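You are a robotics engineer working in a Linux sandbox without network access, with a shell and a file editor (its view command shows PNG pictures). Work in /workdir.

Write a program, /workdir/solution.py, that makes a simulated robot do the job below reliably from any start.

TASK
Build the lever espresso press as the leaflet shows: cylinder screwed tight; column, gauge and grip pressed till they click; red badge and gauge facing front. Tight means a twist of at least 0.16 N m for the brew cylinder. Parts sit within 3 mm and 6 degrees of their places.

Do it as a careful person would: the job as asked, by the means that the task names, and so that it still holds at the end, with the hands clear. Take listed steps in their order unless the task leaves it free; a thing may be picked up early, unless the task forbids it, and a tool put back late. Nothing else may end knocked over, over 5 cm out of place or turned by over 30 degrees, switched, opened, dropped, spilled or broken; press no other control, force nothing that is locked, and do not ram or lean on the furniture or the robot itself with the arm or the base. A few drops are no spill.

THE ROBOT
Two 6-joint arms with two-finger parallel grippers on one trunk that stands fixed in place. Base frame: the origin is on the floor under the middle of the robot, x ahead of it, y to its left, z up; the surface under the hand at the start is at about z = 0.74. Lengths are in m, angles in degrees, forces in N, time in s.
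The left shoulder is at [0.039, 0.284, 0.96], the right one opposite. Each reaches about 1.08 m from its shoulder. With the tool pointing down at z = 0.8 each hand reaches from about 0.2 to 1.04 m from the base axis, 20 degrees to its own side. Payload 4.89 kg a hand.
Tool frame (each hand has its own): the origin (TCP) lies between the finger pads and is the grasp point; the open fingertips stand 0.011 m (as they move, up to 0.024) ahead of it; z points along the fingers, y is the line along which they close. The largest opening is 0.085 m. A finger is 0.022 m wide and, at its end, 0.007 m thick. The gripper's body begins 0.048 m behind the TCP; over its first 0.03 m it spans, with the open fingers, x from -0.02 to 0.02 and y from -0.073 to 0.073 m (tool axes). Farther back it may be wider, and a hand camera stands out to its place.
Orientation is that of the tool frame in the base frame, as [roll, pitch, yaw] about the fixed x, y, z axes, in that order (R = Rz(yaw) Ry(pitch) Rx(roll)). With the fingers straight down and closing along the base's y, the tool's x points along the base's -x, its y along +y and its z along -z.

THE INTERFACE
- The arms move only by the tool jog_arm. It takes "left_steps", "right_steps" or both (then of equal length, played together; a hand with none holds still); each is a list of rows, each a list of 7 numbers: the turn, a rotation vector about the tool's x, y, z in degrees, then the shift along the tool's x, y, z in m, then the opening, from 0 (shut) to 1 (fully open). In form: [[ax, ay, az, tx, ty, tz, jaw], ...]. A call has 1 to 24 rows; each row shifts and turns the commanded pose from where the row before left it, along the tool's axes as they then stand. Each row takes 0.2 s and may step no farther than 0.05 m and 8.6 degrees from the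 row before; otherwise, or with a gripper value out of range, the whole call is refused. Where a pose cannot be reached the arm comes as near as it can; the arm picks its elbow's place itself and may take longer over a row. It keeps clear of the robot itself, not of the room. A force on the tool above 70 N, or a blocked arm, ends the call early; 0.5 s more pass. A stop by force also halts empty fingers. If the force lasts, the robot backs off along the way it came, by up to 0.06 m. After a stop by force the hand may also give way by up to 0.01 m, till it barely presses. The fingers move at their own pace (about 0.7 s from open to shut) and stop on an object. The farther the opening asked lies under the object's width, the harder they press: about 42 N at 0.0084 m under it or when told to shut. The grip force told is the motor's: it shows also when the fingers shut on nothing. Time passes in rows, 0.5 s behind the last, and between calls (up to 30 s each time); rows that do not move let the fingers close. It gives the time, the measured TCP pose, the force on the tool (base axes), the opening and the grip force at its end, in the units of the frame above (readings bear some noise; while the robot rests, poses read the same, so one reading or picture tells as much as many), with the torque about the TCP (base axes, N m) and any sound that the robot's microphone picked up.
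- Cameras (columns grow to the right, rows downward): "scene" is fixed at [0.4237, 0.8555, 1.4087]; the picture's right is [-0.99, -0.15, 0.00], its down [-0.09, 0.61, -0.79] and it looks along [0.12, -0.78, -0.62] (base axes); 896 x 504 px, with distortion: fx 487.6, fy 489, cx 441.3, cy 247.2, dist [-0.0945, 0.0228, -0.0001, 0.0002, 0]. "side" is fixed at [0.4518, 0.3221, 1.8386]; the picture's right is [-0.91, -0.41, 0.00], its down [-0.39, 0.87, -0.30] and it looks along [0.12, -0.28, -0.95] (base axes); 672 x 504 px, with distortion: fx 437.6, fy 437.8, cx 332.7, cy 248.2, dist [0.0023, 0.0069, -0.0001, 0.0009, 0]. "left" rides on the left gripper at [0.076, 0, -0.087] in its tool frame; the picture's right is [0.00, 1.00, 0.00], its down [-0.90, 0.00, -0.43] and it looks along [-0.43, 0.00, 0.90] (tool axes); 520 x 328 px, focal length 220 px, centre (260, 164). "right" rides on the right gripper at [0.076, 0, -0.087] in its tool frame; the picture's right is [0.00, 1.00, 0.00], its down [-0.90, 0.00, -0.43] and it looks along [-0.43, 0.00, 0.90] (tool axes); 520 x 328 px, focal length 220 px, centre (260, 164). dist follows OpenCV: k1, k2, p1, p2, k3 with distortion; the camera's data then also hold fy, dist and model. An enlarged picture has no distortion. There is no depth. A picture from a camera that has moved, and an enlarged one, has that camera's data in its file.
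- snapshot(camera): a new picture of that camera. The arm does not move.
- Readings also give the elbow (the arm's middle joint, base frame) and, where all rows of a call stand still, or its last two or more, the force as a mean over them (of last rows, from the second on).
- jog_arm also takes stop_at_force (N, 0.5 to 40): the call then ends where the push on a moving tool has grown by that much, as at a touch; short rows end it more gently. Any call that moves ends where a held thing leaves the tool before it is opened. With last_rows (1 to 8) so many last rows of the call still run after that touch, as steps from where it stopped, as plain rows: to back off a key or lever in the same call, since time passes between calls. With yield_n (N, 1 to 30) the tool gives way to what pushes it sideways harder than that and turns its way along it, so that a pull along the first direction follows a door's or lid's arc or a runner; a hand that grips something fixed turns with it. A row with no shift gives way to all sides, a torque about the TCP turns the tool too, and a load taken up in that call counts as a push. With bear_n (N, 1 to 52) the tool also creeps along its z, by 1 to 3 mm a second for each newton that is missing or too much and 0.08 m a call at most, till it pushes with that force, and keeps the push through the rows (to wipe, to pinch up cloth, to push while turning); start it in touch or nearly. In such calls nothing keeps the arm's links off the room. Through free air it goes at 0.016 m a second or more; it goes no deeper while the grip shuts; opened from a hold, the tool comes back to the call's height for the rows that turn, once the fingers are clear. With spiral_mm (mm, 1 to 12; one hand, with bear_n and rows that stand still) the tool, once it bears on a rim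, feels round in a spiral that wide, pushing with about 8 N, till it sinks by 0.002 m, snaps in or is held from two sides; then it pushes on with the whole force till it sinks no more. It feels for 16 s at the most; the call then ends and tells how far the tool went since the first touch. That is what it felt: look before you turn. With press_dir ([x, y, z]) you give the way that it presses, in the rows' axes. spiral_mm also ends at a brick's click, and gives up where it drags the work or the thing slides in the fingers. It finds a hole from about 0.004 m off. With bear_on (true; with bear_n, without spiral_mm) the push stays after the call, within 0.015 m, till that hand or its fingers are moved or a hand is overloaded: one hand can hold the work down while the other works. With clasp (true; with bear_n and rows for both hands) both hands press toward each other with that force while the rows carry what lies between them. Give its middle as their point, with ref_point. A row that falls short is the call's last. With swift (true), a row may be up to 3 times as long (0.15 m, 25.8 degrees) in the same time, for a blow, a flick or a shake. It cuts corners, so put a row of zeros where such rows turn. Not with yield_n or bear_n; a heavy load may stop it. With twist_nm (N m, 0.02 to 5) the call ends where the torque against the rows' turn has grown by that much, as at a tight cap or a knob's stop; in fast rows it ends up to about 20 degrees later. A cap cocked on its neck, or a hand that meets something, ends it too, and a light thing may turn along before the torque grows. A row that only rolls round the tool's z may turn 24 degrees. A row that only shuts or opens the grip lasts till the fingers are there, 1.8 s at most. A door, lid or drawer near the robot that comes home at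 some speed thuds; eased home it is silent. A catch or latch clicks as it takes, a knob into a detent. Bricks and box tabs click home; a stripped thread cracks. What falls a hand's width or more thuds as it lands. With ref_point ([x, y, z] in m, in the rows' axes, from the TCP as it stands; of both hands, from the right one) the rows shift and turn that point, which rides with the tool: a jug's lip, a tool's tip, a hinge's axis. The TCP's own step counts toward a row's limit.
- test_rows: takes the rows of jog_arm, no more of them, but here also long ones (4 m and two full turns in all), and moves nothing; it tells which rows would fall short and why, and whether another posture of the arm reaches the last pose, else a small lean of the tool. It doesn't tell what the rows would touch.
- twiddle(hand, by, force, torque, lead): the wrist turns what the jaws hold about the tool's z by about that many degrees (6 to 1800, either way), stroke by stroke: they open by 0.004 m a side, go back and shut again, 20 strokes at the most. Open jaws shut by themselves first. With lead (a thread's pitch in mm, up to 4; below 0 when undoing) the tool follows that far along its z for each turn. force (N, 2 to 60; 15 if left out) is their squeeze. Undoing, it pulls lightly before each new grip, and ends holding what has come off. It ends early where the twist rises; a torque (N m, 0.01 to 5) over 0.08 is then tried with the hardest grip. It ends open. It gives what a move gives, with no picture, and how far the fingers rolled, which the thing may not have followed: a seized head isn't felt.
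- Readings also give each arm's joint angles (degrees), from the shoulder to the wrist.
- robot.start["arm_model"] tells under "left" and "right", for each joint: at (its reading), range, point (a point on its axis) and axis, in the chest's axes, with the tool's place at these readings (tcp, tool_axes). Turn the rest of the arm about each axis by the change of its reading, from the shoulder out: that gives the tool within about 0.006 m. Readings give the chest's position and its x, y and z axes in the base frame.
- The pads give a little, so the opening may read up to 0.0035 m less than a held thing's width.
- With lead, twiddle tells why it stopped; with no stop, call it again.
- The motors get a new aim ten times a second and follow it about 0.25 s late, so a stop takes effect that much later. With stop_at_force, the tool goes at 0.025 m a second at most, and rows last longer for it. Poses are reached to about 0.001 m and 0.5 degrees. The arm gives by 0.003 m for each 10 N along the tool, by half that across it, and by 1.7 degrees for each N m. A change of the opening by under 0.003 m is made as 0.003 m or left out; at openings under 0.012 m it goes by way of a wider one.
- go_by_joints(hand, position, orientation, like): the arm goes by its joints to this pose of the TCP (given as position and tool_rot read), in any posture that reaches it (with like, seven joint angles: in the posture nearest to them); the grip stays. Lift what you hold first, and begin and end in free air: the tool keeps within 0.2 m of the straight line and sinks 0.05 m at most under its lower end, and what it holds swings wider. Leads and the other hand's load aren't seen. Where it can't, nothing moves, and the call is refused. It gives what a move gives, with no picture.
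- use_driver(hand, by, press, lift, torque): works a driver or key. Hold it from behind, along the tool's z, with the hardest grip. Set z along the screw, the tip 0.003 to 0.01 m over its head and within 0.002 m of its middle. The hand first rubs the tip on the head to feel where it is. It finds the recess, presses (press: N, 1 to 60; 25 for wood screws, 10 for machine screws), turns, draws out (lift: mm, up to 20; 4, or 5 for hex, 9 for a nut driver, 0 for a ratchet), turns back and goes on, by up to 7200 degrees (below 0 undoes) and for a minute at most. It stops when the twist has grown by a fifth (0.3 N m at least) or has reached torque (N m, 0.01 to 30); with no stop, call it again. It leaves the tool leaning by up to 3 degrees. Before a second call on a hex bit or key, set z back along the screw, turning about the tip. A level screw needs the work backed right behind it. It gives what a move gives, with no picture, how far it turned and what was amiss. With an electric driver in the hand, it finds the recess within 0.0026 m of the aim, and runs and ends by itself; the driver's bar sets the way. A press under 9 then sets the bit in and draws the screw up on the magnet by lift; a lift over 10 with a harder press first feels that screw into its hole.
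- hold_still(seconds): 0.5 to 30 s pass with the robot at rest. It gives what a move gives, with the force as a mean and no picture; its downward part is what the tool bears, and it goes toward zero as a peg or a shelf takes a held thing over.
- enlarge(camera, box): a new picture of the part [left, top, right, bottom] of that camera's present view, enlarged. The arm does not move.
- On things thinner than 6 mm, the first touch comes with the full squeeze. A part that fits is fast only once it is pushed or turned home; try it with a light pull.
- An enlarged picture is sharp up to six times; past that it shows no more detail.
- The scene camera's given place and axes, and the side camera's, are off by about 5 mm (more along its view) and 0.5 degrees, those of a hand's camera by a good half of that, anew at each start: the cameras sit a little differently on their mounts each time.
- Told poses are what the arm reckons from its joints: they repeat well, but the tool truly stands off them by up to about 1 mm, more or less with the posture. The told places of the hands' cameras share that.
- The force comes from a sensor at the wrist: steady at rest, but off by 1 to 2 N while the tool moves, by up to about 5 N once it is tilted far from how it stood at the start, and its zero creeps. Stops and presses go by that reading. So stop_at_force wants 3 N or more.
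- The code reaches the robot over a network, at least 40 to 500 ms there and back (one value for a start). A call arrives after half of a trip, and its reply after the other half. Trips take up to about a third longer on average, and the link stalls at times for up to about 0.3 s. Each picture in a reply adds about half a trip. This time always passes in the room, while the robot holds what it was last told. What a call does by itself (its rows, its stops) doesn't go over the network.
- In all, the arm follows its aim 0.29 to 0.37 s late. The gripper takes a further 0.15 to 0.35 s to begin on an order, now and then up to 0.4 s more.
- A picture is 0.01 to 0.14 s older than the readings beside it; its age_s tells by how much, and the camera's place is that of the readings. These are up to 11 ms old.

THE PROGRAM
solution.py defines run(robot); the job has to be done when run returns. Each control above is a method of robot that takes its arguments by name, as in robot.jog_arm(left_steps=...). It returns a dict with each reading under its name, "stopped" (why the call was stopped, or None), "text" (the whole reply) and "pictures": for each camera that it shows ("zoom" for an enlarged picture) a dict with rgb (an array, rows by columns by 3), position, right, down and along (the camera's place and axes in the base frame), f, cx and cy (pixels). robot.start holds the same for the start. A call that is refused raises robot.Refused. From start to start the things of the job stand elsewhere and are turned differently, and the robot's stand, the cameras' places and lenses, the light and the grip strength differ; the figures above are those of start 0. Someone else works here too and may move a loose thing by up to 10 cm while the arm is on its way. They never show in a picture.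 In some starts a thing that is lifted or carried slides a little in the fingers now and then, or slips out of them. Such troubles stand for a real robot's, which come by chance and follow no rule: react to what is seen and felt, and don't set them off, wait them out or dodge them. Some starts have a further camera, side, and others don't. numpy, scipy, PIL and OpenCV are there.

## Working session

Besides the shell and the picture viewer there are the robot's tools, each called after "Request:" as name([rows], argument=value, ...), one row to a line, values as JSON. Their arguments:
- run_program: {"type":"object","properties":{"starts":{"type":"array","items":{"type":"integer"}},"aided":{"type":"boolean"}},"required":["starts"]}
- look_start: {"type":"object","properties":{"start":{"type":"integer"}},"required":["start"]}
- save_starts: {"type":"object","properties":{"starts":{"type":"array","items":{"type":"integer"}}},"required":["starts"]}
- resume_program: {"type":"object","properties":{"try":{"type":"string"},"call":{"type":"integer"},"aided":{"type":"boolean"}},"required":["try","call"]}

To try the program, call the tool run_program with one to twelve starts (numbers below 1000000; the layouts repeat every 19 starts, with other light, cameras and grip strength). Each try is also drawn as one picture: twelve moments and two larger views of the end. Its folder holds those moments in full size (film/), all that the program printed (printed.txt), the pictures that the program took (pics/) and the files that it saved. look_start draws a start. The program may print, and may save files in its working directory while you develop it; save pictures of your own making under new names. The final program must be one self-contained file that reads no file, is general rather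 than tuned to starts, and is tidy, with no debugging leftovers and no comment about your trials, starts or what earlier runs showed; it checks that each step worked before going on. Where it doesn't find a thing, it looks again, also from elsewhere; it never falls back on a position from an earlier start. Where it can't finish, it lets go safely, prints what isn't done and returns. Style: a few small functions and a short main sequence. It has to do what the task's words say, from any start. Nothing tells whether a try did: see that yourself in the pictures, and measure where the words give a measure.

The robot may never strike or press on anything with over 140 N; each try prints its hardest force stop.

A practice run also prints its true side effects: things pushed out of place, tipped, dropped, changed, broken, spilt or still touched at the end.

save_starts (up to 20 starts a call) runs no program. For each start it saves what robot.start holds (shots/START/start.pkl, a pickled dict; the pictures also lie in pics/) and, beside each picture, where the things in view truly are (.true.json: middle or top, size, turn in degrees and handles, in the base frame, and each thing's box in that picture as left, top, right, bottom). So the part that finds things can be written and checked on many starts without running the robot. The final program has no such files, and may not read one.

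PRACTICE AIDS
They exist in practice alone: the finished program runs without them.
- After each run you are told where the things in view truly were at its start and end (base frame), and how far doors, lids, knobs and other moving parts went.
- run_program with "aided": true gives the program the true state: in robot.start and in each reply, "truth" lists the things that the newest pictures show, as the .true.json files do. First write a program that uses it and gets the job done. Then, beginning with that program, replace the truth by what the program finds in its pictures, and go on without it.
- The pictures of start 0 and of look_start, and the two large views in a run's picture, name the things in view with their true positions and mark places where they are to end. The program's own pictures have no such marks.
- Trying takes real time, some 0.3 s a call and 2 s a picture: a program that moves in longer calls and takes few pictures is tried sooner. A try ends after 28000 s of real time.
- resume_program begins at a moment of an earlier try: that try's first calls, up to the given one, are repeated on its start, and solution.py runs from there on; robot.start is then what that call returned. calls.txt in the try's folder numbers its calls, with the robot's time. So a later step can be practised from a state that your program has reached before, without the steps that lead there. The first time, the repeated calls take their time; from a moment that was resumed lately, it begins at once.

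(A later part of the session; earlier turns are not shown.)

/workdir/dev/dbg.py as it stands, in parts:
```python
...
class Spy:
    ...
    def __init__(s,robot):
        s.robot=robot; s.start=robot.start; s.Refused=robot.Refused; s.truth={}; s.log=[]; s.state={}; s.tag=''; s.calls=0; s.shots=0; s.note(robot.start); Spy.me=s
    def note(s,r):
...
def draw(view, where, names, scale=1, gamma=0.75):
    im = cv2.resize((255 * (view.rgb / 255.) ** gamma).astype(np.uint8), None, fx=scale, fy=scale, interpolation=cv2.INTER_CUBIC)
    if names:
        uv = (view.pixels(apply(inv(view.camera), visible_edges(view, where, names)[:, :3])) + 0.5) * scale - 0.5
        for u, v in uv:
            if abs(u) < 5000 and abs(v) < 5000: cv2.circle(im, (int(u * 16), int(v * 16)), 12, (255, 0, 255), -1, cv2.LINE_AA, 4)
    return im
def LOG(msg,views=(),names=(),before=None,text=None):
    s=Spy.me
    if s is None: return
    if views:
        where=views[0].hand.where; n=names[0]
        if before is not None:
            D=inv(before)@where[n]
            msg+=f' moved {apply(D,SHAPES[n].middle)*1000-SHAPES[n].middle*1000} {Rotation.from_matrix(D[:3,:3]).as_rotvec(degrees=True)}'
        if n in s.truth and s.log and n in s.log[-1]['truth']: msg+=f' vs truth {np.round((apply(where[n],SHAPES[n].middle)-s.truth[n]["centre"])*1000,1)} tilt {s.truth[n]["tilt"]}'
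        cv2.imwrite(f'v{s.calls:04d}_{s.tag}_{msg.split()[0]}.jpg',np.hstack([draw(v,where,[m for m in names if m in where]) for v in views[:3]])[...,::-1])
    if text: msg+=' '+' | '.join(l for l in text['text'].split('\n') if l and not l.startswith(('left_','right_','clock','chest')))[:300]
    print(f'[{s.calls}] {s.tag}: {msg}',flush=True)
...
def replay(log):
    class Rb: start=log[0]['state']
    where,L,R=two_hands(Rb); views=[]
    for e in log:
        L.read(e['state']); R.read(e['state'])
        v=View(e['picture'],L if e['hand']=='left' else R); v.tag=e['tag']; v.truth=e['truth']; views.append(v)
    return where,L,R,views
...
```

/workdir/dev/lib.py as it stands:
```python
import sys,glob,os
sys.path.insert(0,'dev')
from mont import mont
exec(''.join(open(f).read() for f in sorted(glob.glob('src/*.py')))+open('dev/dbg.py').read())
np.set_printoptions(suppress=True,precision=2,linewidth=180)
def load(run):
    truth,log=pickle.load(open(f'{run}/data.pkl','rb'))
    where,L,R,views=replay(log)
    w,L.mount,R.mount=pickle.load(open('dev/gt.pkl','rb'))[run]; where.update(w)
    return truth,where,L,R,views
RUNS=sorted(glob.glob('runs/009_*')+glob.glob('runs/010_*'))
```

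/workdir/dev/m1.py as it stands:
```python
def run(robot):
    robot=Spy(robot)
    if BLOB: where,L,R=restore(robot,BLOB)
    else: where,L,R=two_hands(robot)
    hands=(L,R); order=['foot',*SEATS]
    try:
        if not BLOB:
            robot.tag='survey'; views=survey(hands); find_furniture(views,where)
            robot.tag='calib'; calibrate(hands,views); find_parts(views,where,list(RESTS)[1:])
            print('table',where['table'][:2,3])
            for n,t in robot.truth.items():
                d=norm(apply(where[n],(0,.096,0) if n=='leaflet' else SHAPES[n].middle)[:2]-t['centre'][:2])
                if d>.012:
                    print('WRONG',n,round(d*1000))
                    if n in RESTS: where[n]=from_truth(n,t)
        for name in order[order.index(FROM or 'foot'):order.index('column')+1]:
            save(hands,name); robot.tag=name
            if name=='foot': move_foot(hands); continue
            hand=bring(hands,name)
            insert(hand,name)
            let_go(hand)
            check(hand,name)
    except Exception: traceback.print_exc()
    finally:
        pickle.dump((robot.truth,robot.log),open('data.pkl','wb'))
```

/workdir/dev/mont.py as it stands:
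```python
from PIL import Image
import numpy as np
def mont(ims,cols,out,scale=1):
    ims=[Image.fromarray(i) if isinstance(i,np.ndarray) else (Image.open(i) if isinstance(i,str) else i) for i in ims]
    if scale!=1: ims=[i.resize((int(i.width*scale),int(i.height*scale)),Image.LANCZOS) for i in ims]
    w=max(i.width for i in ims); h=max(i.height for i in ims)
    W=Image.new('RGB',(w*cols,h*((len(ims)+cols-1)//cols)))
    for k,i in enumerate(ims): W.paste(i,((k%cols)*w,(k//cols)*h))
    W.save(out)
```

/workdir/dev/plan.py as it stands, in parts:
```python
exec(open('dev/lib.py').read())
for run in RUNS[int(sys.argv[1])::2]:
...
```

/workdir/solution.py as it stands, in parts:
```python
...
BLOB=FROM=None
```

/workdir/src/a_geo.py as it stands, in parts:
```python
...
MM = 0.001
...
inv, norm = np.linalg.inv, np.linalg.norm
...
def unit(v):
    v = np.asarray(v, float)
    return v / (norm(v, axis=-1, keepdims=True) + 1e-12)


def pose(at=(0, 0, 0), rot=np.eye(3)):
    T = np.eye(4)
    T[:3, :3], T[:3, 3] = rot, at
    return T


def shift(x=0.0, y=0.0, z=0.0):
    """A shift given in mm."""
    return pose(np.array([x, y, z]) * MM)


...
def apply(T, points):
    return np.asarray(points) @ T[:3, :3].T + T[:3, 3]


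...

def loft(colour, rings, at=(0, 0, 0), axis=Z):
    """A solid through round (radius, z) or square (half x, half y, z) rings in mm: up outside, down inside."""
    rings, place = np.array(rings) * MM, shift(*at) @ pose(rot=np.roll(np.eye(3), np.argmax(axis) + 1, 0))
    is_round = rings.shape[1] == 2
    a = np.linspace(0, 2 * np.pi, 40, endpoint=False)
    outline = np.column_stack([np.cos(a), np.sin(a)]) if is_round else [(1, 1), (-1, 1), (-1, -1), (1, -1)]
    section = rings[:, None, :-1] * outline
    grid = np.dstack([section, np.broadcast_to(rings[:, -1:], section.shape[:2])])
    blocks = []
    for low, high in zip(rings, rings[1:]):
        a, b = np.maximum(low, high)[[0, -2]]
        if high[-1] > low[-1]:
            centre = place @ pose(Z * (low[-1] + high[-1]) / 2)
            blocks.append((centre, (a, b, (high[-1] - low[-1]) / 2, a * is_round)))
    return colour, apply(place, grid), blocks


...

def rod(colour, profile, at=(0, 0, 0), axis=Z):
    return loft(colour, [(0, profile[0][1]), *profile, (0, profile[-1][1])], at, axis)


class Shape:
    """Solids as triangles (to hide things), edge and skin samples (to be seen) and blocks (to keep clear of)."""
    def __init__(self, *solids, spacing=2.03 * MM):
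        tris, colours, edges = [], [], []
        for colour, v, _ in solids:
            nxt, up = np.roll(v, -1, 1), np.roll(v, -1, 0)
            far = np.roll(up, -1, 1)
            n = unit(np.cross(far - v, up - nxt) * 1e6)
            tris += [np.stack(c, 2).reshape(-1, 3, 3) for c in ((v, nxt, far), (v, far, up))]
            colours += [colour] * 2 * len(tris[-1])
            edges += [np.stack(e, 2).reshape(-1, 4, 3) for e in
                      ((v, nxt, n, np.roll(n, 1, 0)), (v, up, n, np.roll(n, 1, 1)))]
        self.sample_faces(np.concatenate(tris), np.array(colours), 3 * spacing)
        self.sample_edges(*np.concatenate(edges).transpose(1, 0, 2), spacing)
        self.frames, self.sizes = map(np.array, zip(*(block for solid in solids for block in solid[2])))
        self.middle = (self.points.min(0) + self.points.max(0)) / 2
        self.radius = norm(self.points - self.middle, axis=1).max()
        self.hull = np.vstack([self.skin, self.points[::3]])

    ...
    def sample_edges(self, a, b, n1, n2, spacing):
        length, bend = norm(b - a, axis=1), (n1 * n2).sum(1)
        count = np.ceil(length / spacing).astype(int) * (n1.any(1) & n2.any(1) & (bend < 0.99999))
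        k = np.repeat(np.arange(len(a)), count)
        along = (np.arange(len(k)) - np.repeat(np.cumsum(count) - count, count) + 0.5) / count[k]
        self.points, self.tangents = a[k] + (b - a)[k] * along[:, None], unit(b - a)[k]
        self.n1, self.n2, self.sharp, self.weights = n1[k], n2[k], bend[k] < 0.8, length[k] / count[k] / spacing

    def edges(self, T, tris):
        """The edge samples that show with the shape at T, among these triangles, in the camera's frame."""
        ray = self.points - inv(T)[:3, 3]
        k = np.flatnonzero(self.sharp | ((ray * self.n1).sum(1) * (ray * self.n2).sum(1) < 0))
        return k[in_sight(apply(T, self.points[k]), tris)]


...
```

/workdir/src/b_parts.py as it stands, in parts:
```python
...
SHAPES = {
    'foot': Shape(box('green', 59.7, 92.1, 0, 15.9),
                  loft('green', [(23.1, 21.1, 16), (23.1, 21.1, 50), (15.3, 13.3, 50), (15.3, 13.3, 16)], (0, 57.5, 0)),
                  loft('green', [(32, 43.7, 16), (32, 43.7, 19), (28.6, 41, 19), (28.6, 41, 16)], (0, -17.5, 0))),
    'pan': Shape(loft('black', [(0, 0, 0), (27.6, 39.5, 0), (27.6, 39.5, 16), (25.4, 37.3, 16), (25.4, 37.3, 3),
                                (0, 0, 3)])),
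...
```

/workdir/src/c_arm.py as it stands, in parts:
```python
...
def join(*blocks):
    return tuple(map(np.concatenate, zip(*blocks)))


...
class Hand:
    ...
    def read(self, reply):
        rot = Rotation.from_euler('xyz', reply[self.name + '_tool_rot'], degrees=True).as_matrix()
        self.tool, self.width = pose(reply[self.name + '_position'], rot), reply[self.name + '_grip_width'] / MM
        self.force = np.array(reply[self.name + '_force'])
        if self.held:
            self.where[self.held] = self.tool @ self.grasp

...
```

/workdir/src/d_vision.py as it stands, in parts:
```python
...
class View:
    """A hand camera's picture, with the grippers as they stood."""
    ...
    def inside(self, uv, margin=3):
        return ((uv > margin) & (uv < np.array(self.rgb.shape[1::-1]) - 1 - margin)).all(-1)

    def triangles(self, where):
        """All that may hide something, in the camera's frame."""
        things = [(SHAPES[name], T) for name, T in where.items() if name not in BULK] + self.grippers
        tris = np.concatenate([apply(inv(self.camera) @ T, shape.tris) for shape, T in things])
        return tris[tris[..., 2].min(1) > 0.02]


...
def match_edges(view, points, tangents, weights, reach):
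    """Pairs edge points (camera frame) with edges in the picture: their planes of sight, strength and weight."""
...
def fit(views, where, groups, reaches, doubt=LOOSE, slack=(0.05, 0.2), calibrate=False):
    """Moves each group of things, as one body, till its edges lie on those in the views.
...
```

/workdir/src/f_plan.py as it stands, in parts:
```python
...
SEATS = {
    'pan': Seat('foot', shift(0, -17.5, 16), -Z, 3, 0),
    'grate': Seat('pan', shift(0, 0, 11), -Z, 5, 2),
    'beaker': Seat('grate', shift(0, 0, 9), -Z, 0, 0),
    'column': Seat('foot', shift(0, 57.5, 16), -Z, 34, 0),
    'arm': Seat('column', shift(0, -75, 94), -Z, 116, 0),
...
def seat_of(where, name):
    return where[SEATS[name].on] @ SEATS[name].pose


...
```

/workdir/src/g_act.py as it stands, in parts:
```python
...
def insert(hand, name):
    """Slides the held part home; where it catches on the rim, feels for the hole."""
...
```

View /workdir/tmp.png

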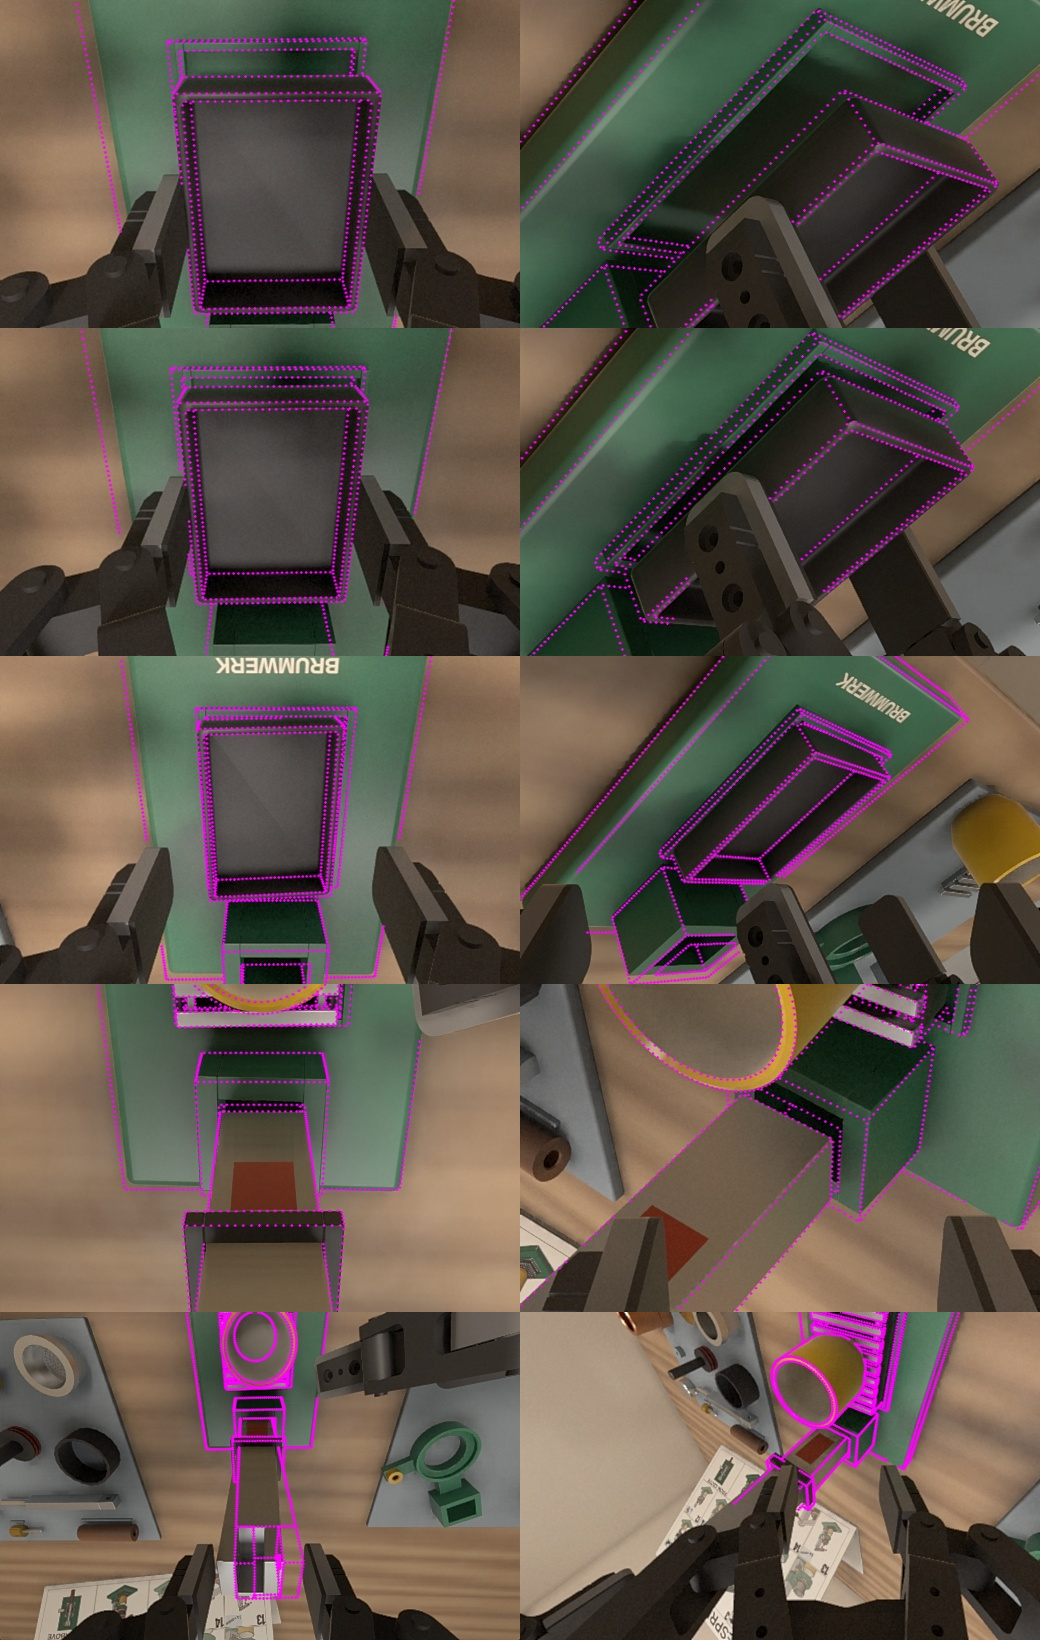

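```bash
cd /workdir && cat > dev/raw.py <<'E'
import sys,pickle,numpy as np
sys.path.insert(0,'dev')
from mont import mont
t,log=pickle.load(open(f'runs/{sys.argv[1]}/data.pkl','rb'))
if len(sys.argv)==2: print([(k,e['tag'][:4],e['hand'][0]) for k,e in enumerate(log) if e['tag'] not in('survey',)])
else: mont([(255*(log[int(k)]['picture']['rgb']/255.)**.6).astype(np.uint8) for k in sys.argv[2:]],2,'tmp.png',1.5)
E
python3 dev/raw.py 011_start1 | tr -d "'" ; python3 dev/raw.py 011_start1 30 31 33 35; cat dev/ba1.py | head -30
```

```text
[(16, cali, l), (17, cali, l), (18, cali, l), (19, cali, l), (20, cali, r), (21, cali, r), (22, cali, r), (23, cali, r), (24, foot, l), (25, foot, l), (26, foot, l), (27, pan, l), (28, pan, l), (29, pan, l), (30, pan, r), (31, pan, l), (32, pan, r), (33, pan, l), (34, pan, r), (35, pan, l), (36, pan, r), (37, grat, l), (38, grat, l), (39, grat, l), (40, grat, r), (41, grat, l), (42, grat, r), (43, grat, l), (44, grat, r), (45, grat, l), (46, grat, r), (47, beak, l), (48, beak, l), (49, beak, l), (50, beak, r), (51, beak, l), (52, beak, r), (53, beak, l), (54, beak, r), (55, beak, l), (56, beak, r), (57, colu, l), (58, colu, l), (59, colu, l), (60, colu, r), (61, colu, l), (62, colu, l), (63, colu, r), (64, colu, l), (65, colu, r), (66, colu, l), (67, colu, r), (68, colu, l)]
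import sys,pickle,os,copy
sys.path.insert(0,'dev')
from ba0 import *
name={v:k for k,v in TRUE.items()}
P,Ts0,D0=pickle.load(open('dev/ba0.pkl','rb'))
P={n:dict(p) for n,p in P0.items()}
P['column'].update(c0=86,c1=94,sz=186,hz=200,hr=3.2); P['arm'].update(h=20,hl=13,nh=14,gx=56,gi=4,sa=21.3,sb=19.3,ia=15.4,ib=13.4)
P['grate'].update(w=2.5,p=9.375,z0=5); P['cylinder'].update(z1=17); P['piston'].update(z1=13,r=7.4); P['gauge'].update(z1=8,r1=7); P['pin'].update(z1=15,R=8.8); P['grip'].update(c=1.6,ri=5.4); P['lever'].update(r=5)
P['beaker'].update(r1=20.2,z1=4.4,h=50.5); P['plate'].update(z1=5,r=16.8);P['basket'].update(r=21,ri=17.9)
fixed={('foot','a'),('foot','b'),('foot','sh'),('pan','h'),('grate','h'),('column','h'),('arm','sh'),('basket','h'),('plate','h'),('cylinder','h'),('sleeve','h'),('piston','h'),('gauge','zc'),('lever','L'),('pin','h'),('grip','h')}
fixed-={('foot','a'),('foot','b')}
Ts={};obs=[];D={}
for tag,f in [(3,'runs/005_start3'),(4,'runs/006_start4')]:
    T,out=pickle.load(open(f+'/closeups.pkl','rb'))
    for p in out:
        if p['name'] not in name: continue
        n=name[p['name']]
        Ts[n,tag]=Ts0[n,3] if tag==3 and n!='grate' else from_truth(n,T[p['name']],build(n,P[n]))
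        obs.append((View(p,p['hand']+str(tag)),(n,tag))); D[p['hand']+str(tag)]=np.eye(4)
TT={3:pickle.load(open('runs/005_start3/closeups.pkl','rb'))[0],4:T}
D['right3']=D0['right']
g=[o for o in obs if o[1][0]!='grate']
ba(P,Ts,D,g,[.006]*3+[.004]*4+[.003]*3+[.002]*3,dims=False,verbose=True)
for tag in (3,4): Ts['grate',tag]=from_truth('grate',TT[tag]['drip grate'],build('grate',P['grate']))
ba(P,Ts,D,obs,[.002]*8+[.0012]*8+[.0008]*5,sig=3,verbose=True,fixed=fixed)
for n in P: print(n,{k:round(float(v),2) for k,v in P[n].items()}, [np.round(1000*(apply(Ts[n,t],build(n,P[n]).middle)-TT[t][TRUE[n]]['centre']),1).tolist() for t in (3,4) if (n,t) in Ts])
pickle.dump((P,Ts,D,obs),open('dev/ba1.pkl','wb'))
```

View /workdir/tmp.png

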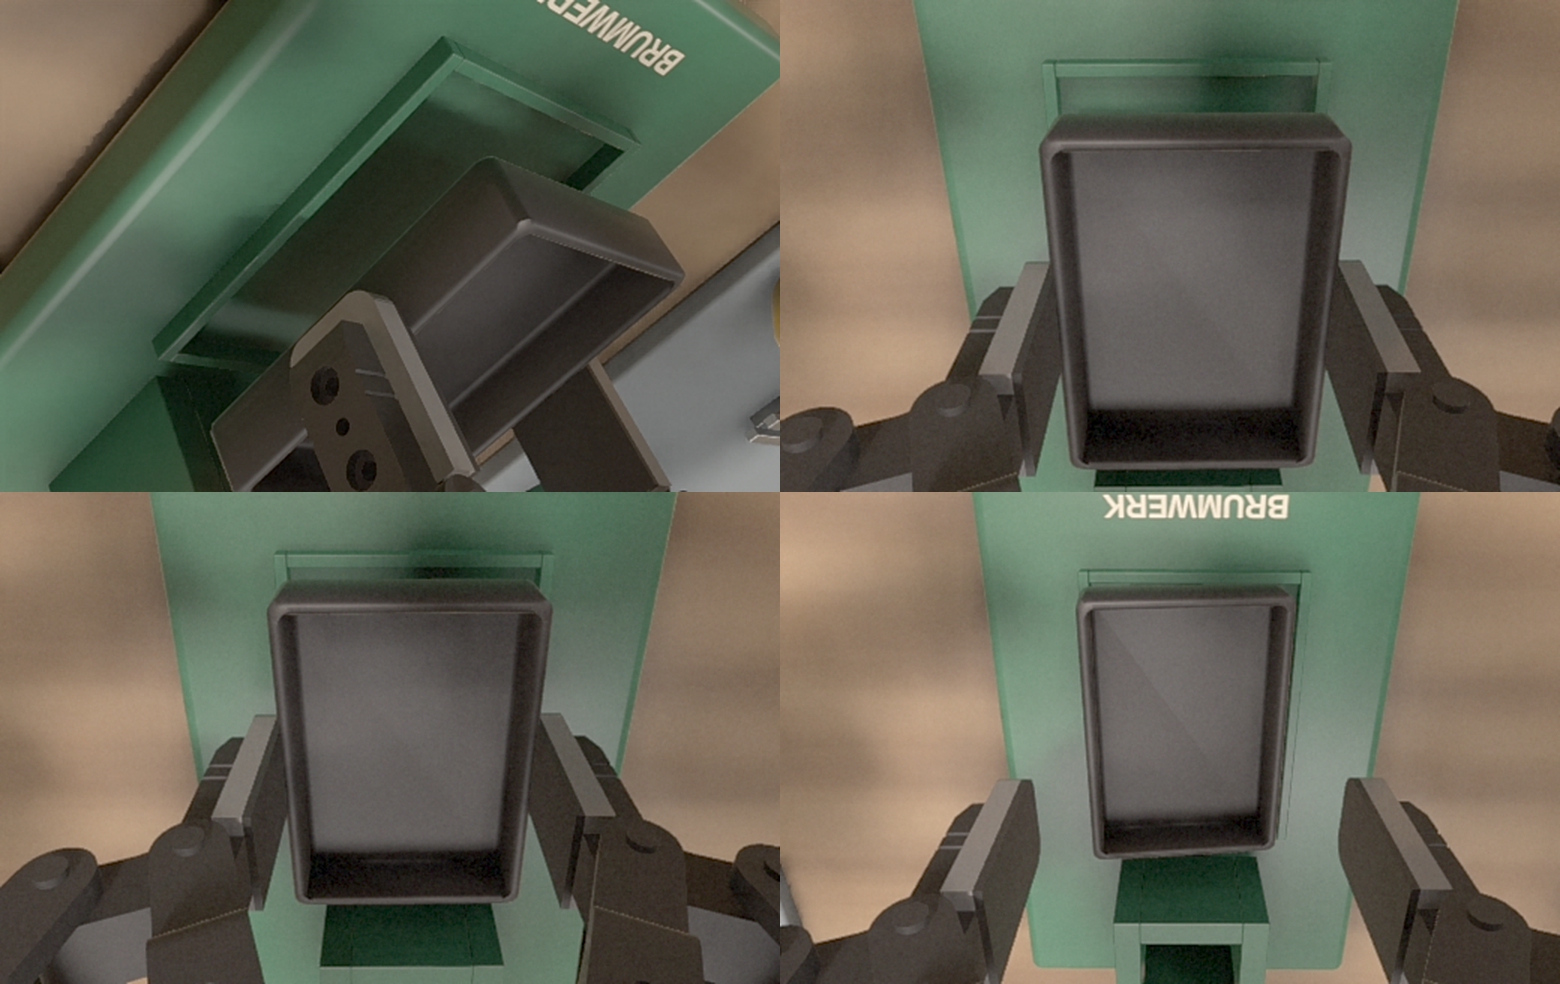

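```bash
cd /workdir && python3 - <<'E'
s=open('src/a_geo.py').read()
i=s.index("def loft("); j=s.index("    blocks = []")
s=s[:i]+'''def loft(colour, rings, at=(0, 0, 0), axis=Z, corner=0):
    """A solid through round (radius, z) or square (half x, half y, z) rings in mm: up outside, down inside."""
    rings, place = np.array(rings) * MM, shift(*at) @ pose(rot=np.roll(np.eye(3), np.argmax(axis) + 1, 0))
    is_round, half = rings.shape[1] == 2, rings[:, None, :-1]
    if is_round:
        a = np.linspace(0, 2 * np.pi, 40, endpoint=False)
        section = half * np.column_stack([np.cos(a), np.sin(a)])
    else:
        arc = (0, 30, 60, 90) if corner else (0,)
        a = np.radians(np.add.outer((0, 90, 180, 270), arc)).ravel()
        signs = np.repeat([(1, 1), (-1, 1), (-1, -1), (1, -1)], len(arc), 0)
        radius = np.maximum(corner * MM + half - half.max(0), 0)
        section = (half - radius) * signs + radius * np.column_stack([np.cos(a), np.sin(a)])
    grid = np.dstack([section, np.broadcast_to(rings[:, -1:], section.shape[:2])])
'''+s[j:]
s=s.replace('''def rod(colour''','''def slab(colour, a, b, height, r, *inside):
    """A box with rounded edges; with rings for its inside, a tray."""
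    arc = [(r - r * np.cos(t), r - r * np.sin(t)) for t in np.radians((90, 60, 30, 0))]
    rings = [(a - d, b - d, h) for d, h in arc] + [(a - d, b - d, height - h) for d, h in arc[::-1]]
    return loft(colour, [(0, 0, 0), *rings, *(inside or [(0, 0, height)])], corner=r)


def rod(colour''')
open('src/a_geo.py','w').write(s)
s=open('dev/dbg.py').read()
s=s.replace("s.calls=0; s.shots=0;","s.calls=0; s.scenes=[];")
s=s.replace("        if before is not None:","        s.scenes.append(dict(tag=s.tag,msg=msg,call=s.calls,names=list(names),where=dict(where),truth=dict(s.truth),views=[dict(hand=v.hand.name,rgb=v.rgb,f=v.f,centre=v.centre,told=v.told,mount=v.hand.mount,grippers=[(g.width,T) for g,T in v.grippers],table_colour=v.hand.table_colour) for v in views]))\n        if before is not None:")
s+='''_g=gripper
@lru_cache(None)
def gripper(width):
    g=_g(width); g.width=width; return g
class Cam: pass
def scene_views(sc):
    out=[]; cams={}
    for d in sc['views']:
        c=cams.setdefault(d['hand'],Cam()); c.name=d['hand']; c.mount=d['mount']; c.table_colour=d['table_colour']; c.other=c; c.width=85; c.tool=np.eye(4)
        v=View(dict(rgb=d['rgb'],f=d['f'],cx=d['centre'][0]+.5,cy=d['centre'][1]+.5,position=d['told'][:3,3],down=d['told'][:3,1],along=d['told'][:3,2]),c)
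        v.grippers=[(gripper(w),T) for w,T in d['grippers']]; out.append(v)
    return out
'''
open('dev/dbg.py','w').write(s)
s=open('dev/m1.py').read()
s=s.replace("        pickle.dump((robot.truth,robot.log),open('data.pkl','wb'))","        pickle.dump(robot.scenes,open('scenes.pkl','wb'))\n        if not BLOB: pickle.dump((robot.truth,[e for e in robot.log if e['tag'] in('survey','calib')]),open('data.pkl','wb'))")
open('dev/m1.py','w').write(s)
E
cat > dev/ba.py <<'E'
# dims refinement: ba(name, source with named params, params, scenes)
exec(open('dev/lib.py').read())
import copy
def ba(name,src,P,free,scenes,reaches=(2,1.5,1,1,.7,.7),sig=1.5):
    build=lambda P: eval(src,globals(),dict(P)) if 'for' not in src else eval(src,{**globals(),**P})
    P=dict(P); P0=dict(P); items=[]
    for views,where in scenes:
        for v in views: v.hand=copy.copy(v.hand)
        items.append((views,dict(where)))
    for reach in reaches:
        S=SHAPES[name]=build(P); D=[]
        for k in free:
            for h in(1e-3,-1e-3):
                S2=build({**P,k:P[k]+h})
                if len(S2.points)==len(S.points): break
            D.append((S2.points-S.points)/h)
        D=np.array(D); n=len(free); HH=np.eye(n)/sig**2; bb=np.array([P[k]-P0[k] for k in free])/sig**2; shares=[]
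        for views,where in items:
            sh=fit(views,where,[[name]],(reach*1.5,reach),(2,2,2,2,2,2),(0.1,0.5),True)[0][0]; shares.append(sh)
            if sh<.3: continue
            T=where[name]; m=n+6+6*len(views); H=np.zeros((m,m)); b=np.zeros(m)
            H[np.arange(n,m),np.arange(n,m)]=np.r_[[.05]*3,[.005]*3,np.tile([.002]*3+[.0005]*3,len(views))]**-2.
            for i,v in enumerate(views):
                C=v.camera; k=S.edges(inv(C)@T,v.triangles(where))
                if not len(k): continue
                pts=apply(T,S.points[k]); loc=apply(inv(C),pts)
                planes,st,w,tr=match_edges(v,loc,S.tangents[k]@(inv(C)@T)[:3,:3].T,S.weights[k],reach*MM)
                miss=(planes*loc).sum(1); N=planes@C[:3,:3].T
                J=np.hstack([np.einsum('pkj,kj->kp',D[:,k],N@T[:3,:3]),np.cross(pts-T[:3,3],N),N,np.cross(planes,loc),-planes])
                ix=np.r_[np.arange(n+6),n+6+6*i+np.arange(6)]; w=w*tr/(2*np.maximum(.4*MM,loc[:,2]/v.f))**2
                H[np.ix_(ix,ix)]+=J.T@(J*w[:,None]); b[ix]+=J.T@(w*miss)
            K=H[:n,n:]@inv(H[n:,n:]); HH+=H[:n,:n]-K@H[n:,:n]; bb+=b[:n]-K@b[n:]
        step=-np.linalg.solve(HH,bb)*1.3
        for k,x in zip(free,step): P[k]+=x
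    SHAPES[name]=build(P)
    print(name,'share %.2f'%np.mean(shares),len(items),' '.join(f'{k}={P[k]:.2f}({e:.2f})' for k,e in zip(free,np.sqrt(np.diag(inv(HH))))),flush=True)
    return P,items
def old_scenes(name):
    out=[]
    for run in RUNS:
        truth,where,L,R,views=load(run); vs=[v for v in views if v.tag==name]
        if vs: out.append((vs[:4],where))
    return out
def new_scenes(name,runs,kinds=('line','check','pre-','insp')):
    out=[]
    for run in runs:
        for sc in pickle.load(open(f'runs/{run}/scenes.pkl','rb')):
            if name in sc['names'] and sc['msg'].startswith(kinds) and (sc['tag']==name or sc['tag'] in SEATS and SEATS[sc['tag']].on==name): out.append((scene_views(sc),sc['where']))
    return out
def show(items,name,picks,scale=1.5):
    mont([draw(items[i][0][j],items[i][1],[name],scale,.6) for i,j in picks],2,'tmp.png')
E
cat > dev/t.py <<'E'
exec(open('dev/ba.py').read())
t,log=pickle.load(open('runs/011_start1/data.pkl','rb'))
_,L,R,views=replay(log)
c,w,hs,_,_=pickle.load(open('runs/011_start1/state_pan.pkl','rb')); L.mount,R.mount=hs[0]['mount'],hs[1]['mount']
w.pop('pan')
def withpan(i,dz):
    ww=dict(w); ww['pan']=shift(z=dz)@seat_of(w,'pan'); fit(views[i:i+2],ww,[['pan']],(6,4,2,1)); return views[i:i+2],ww
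new=[withpan(31,23),withpan(33,8),withpan(35,4)]
src="""Shape(slab('green', a, b, h, r), loft('green', [(sa, sb, h), (sa, sb, 50), (ia, ib, 50), (ia, ib, h)], (0, sy, 0)),
 loft('green', [(fa, fb, h), (fa, fb, fh), (ga, gb, fh), (ga, gb, h)], (0, fy, 0)))"""
P=dict(a=60,b=92.5,h=16,r=4,sa=23.1,sb=21.1,ia=15.3,ib=13.3,sy=57.5,fa=31.7,fb=43.7,ga=28.7,gb=40.7,fh=20,fy=-17.5)
P,items=ba('foot',src,P,[k for k in P if k not in('h',)],new+[(views[25:27],w)]+old_scenes('foot'))
src="Shape(slab('black', a, b, h, r, (ia, ib, h), (ia, ib, z), (0, 0, z)))"
Q=dict(a=28,b=40,h=16,r=2,ia=25.5,ib=37.5,z=2.5)
Q,it2=ba('pan',src,Q,list(Q),[withpan(31,23),withpan(33,8),withpan(35,4)]+old_scenes('pan'))
mont([draw(items[i][0][j],items[i][1],['foot'],1.5,.6) for i,j in[(1,0),(1,1),(2,1),(3,0)]]+[draw(it2[i][0][j],it2[i][1],['pan'],1.5,.6) for i,j in[(1,0),(1,1)]],2,'tmp.png')
E
export OMP_NUM_THREADS=1 OPENBLAS_NUM_THREADS=1; time python3 dev/t.py
```

```text
Traceback (most recent call last):
  File "/workdir/dev/t.py", line 12, in <module>
    P,items=ba('foot',src,P,[k for k in P if k not in('h',)],new+[(views[25:27],w)]+old_scenes('foot'))
            ~~^^^^^^^^^^^^^^^^^^^^^^^^^^^^^^^^^^^^^^^^^^^^^^^^^^^^^^^^^^^^^^^^^^^^^^^^^^^^^^^^^^^^^^^^^
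  File "<string>", line 16, in ba
ValueError: operands could not be broadcast together with shapes (3950,3) (3624,3) 

real	0m11.084s
user	0m10.171s
sys	0m0.679s
```

View /workdir/tmp.png

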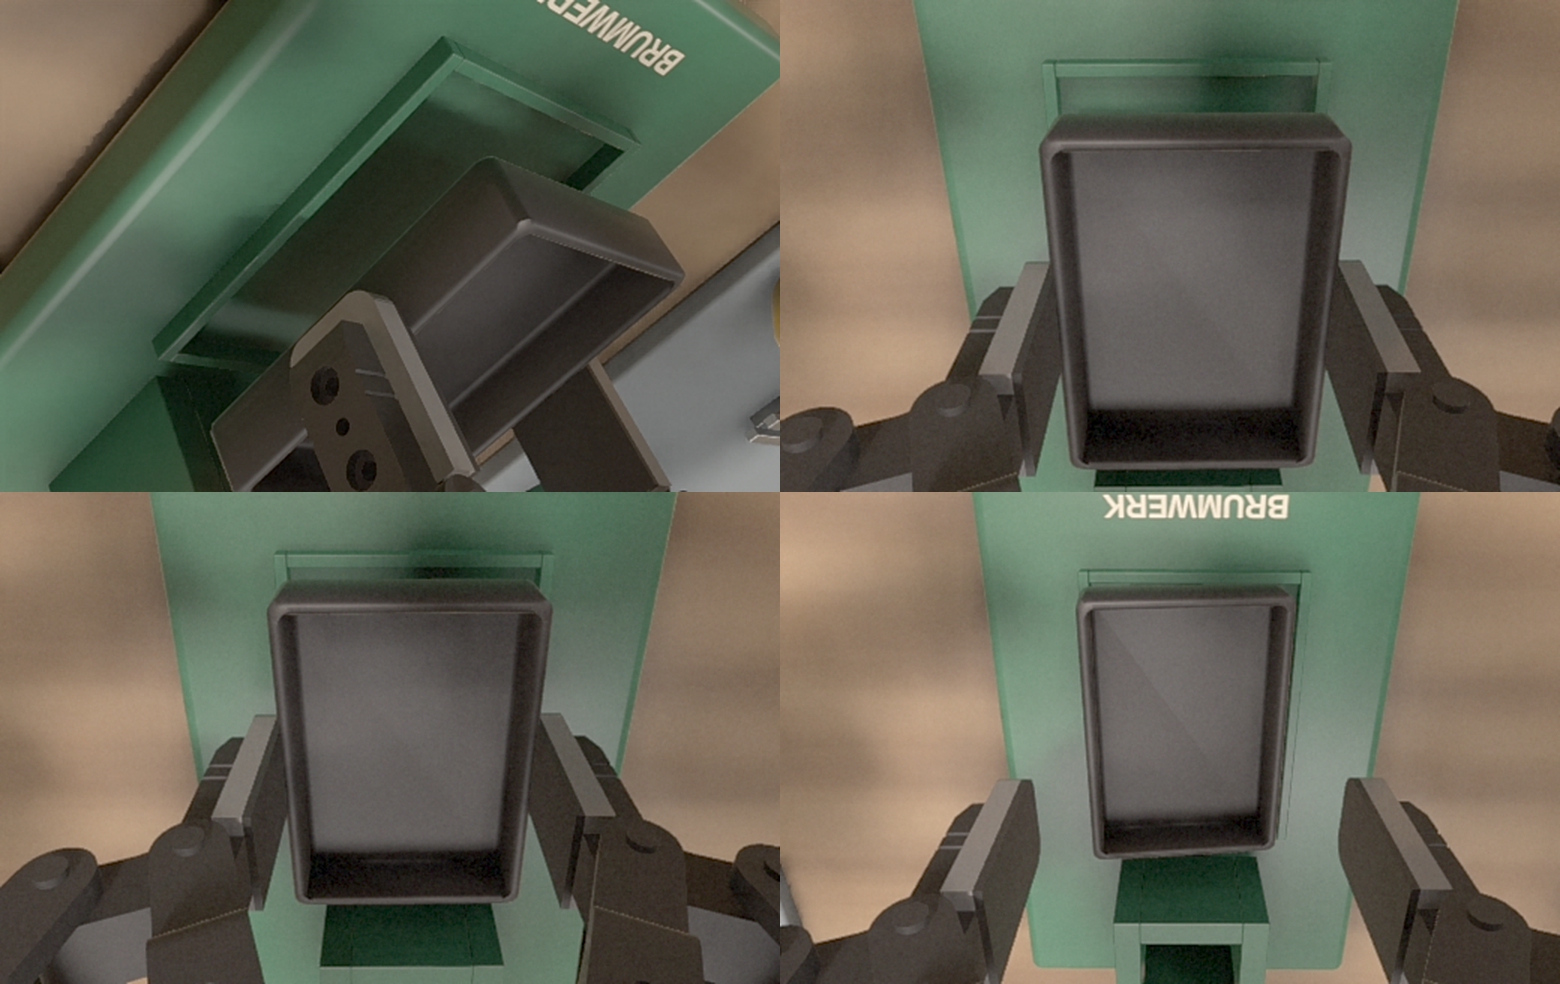

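```bash
cd /workdir && python3 - <<'E'
s=open('src/a_geo.py').read()
s=s.replace("            n = unit(np.cross(far - v, up - nxt) * 1e6)\n","            n = unit(np.round(np.cross(far - v, up - nxt) / MM ** 2, 7))\n")
s=s.replace("count = np.ceil(length / spacing).astype(int)","count = np.ceil(length / spacing - 1e-6).astype(int)")
open('src/a_geo.py','w').write(s)
E
export OMP_NUM_THREADS=1 OPENBLAS_NUM_THREADS=1; time python3 dev/t.py
```

```text
foot share 0.73 15 a=60.51(0.06) b=93.49(0.08) r=2.99(0.14) sa=23.36(0.03) sb=21.27(0.04) ia=15.39(0.04) ib=13.41(0.04) sy=58.03(0.07) fa=31.68(0.03) fb=44.01(0.04) ga=29.32(0.03) gb=41.48(0.04) fh=21.23(0.06) fy=-17.71(0.04)
pan share 0.72 14 a=27.57(0.07) b=39.46(0.08) h=15.33(0.15) r=0.11(0.18) ia=25.31(0.05) ib=37.42(0.07) z=1.90(0.16)
real	0m30.511s
user	0m29.771s
sys	0m0.586s
```

```bash
cd /workdir && sed -i "s/if k not in('h',)\]/if k not in('h','a','b')]/; s/fh=20,/fh=21,/; s/r=4,sa/r=3,sa/; s/Q=dict(a=28,b=40,h=16,r=2,/Q=dict(a=28,b=40,h=16,r=1.5,/; s/ba('pan',src,Q,list(Q)/ba('pan',src,Q,['r','ia','ib','z']/" dev/t.py; export OMP_NUM_THREADS=1 OPENBLAS_NUM_THREADS=1; python3 dev/t.py
```

```text
foot share 0.73 15 r=2.45(0.11) sa=23.17(0.03) sb=21.09(0.03) ia=15.27(0.04) ib=13.28(0.04) sy=57.49(0.06) fa=31.43(0.03) fb=43.65(0.04) ga=29.12(0.03) gb=41.16(0.03) fh=21.29(0.06) fy=-17.53(0.04)
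pan share 0.70 14 r=0.69(0.13) ia=25.59(0.04) ib=37.74(0.05) z=2.21(0.09)
```

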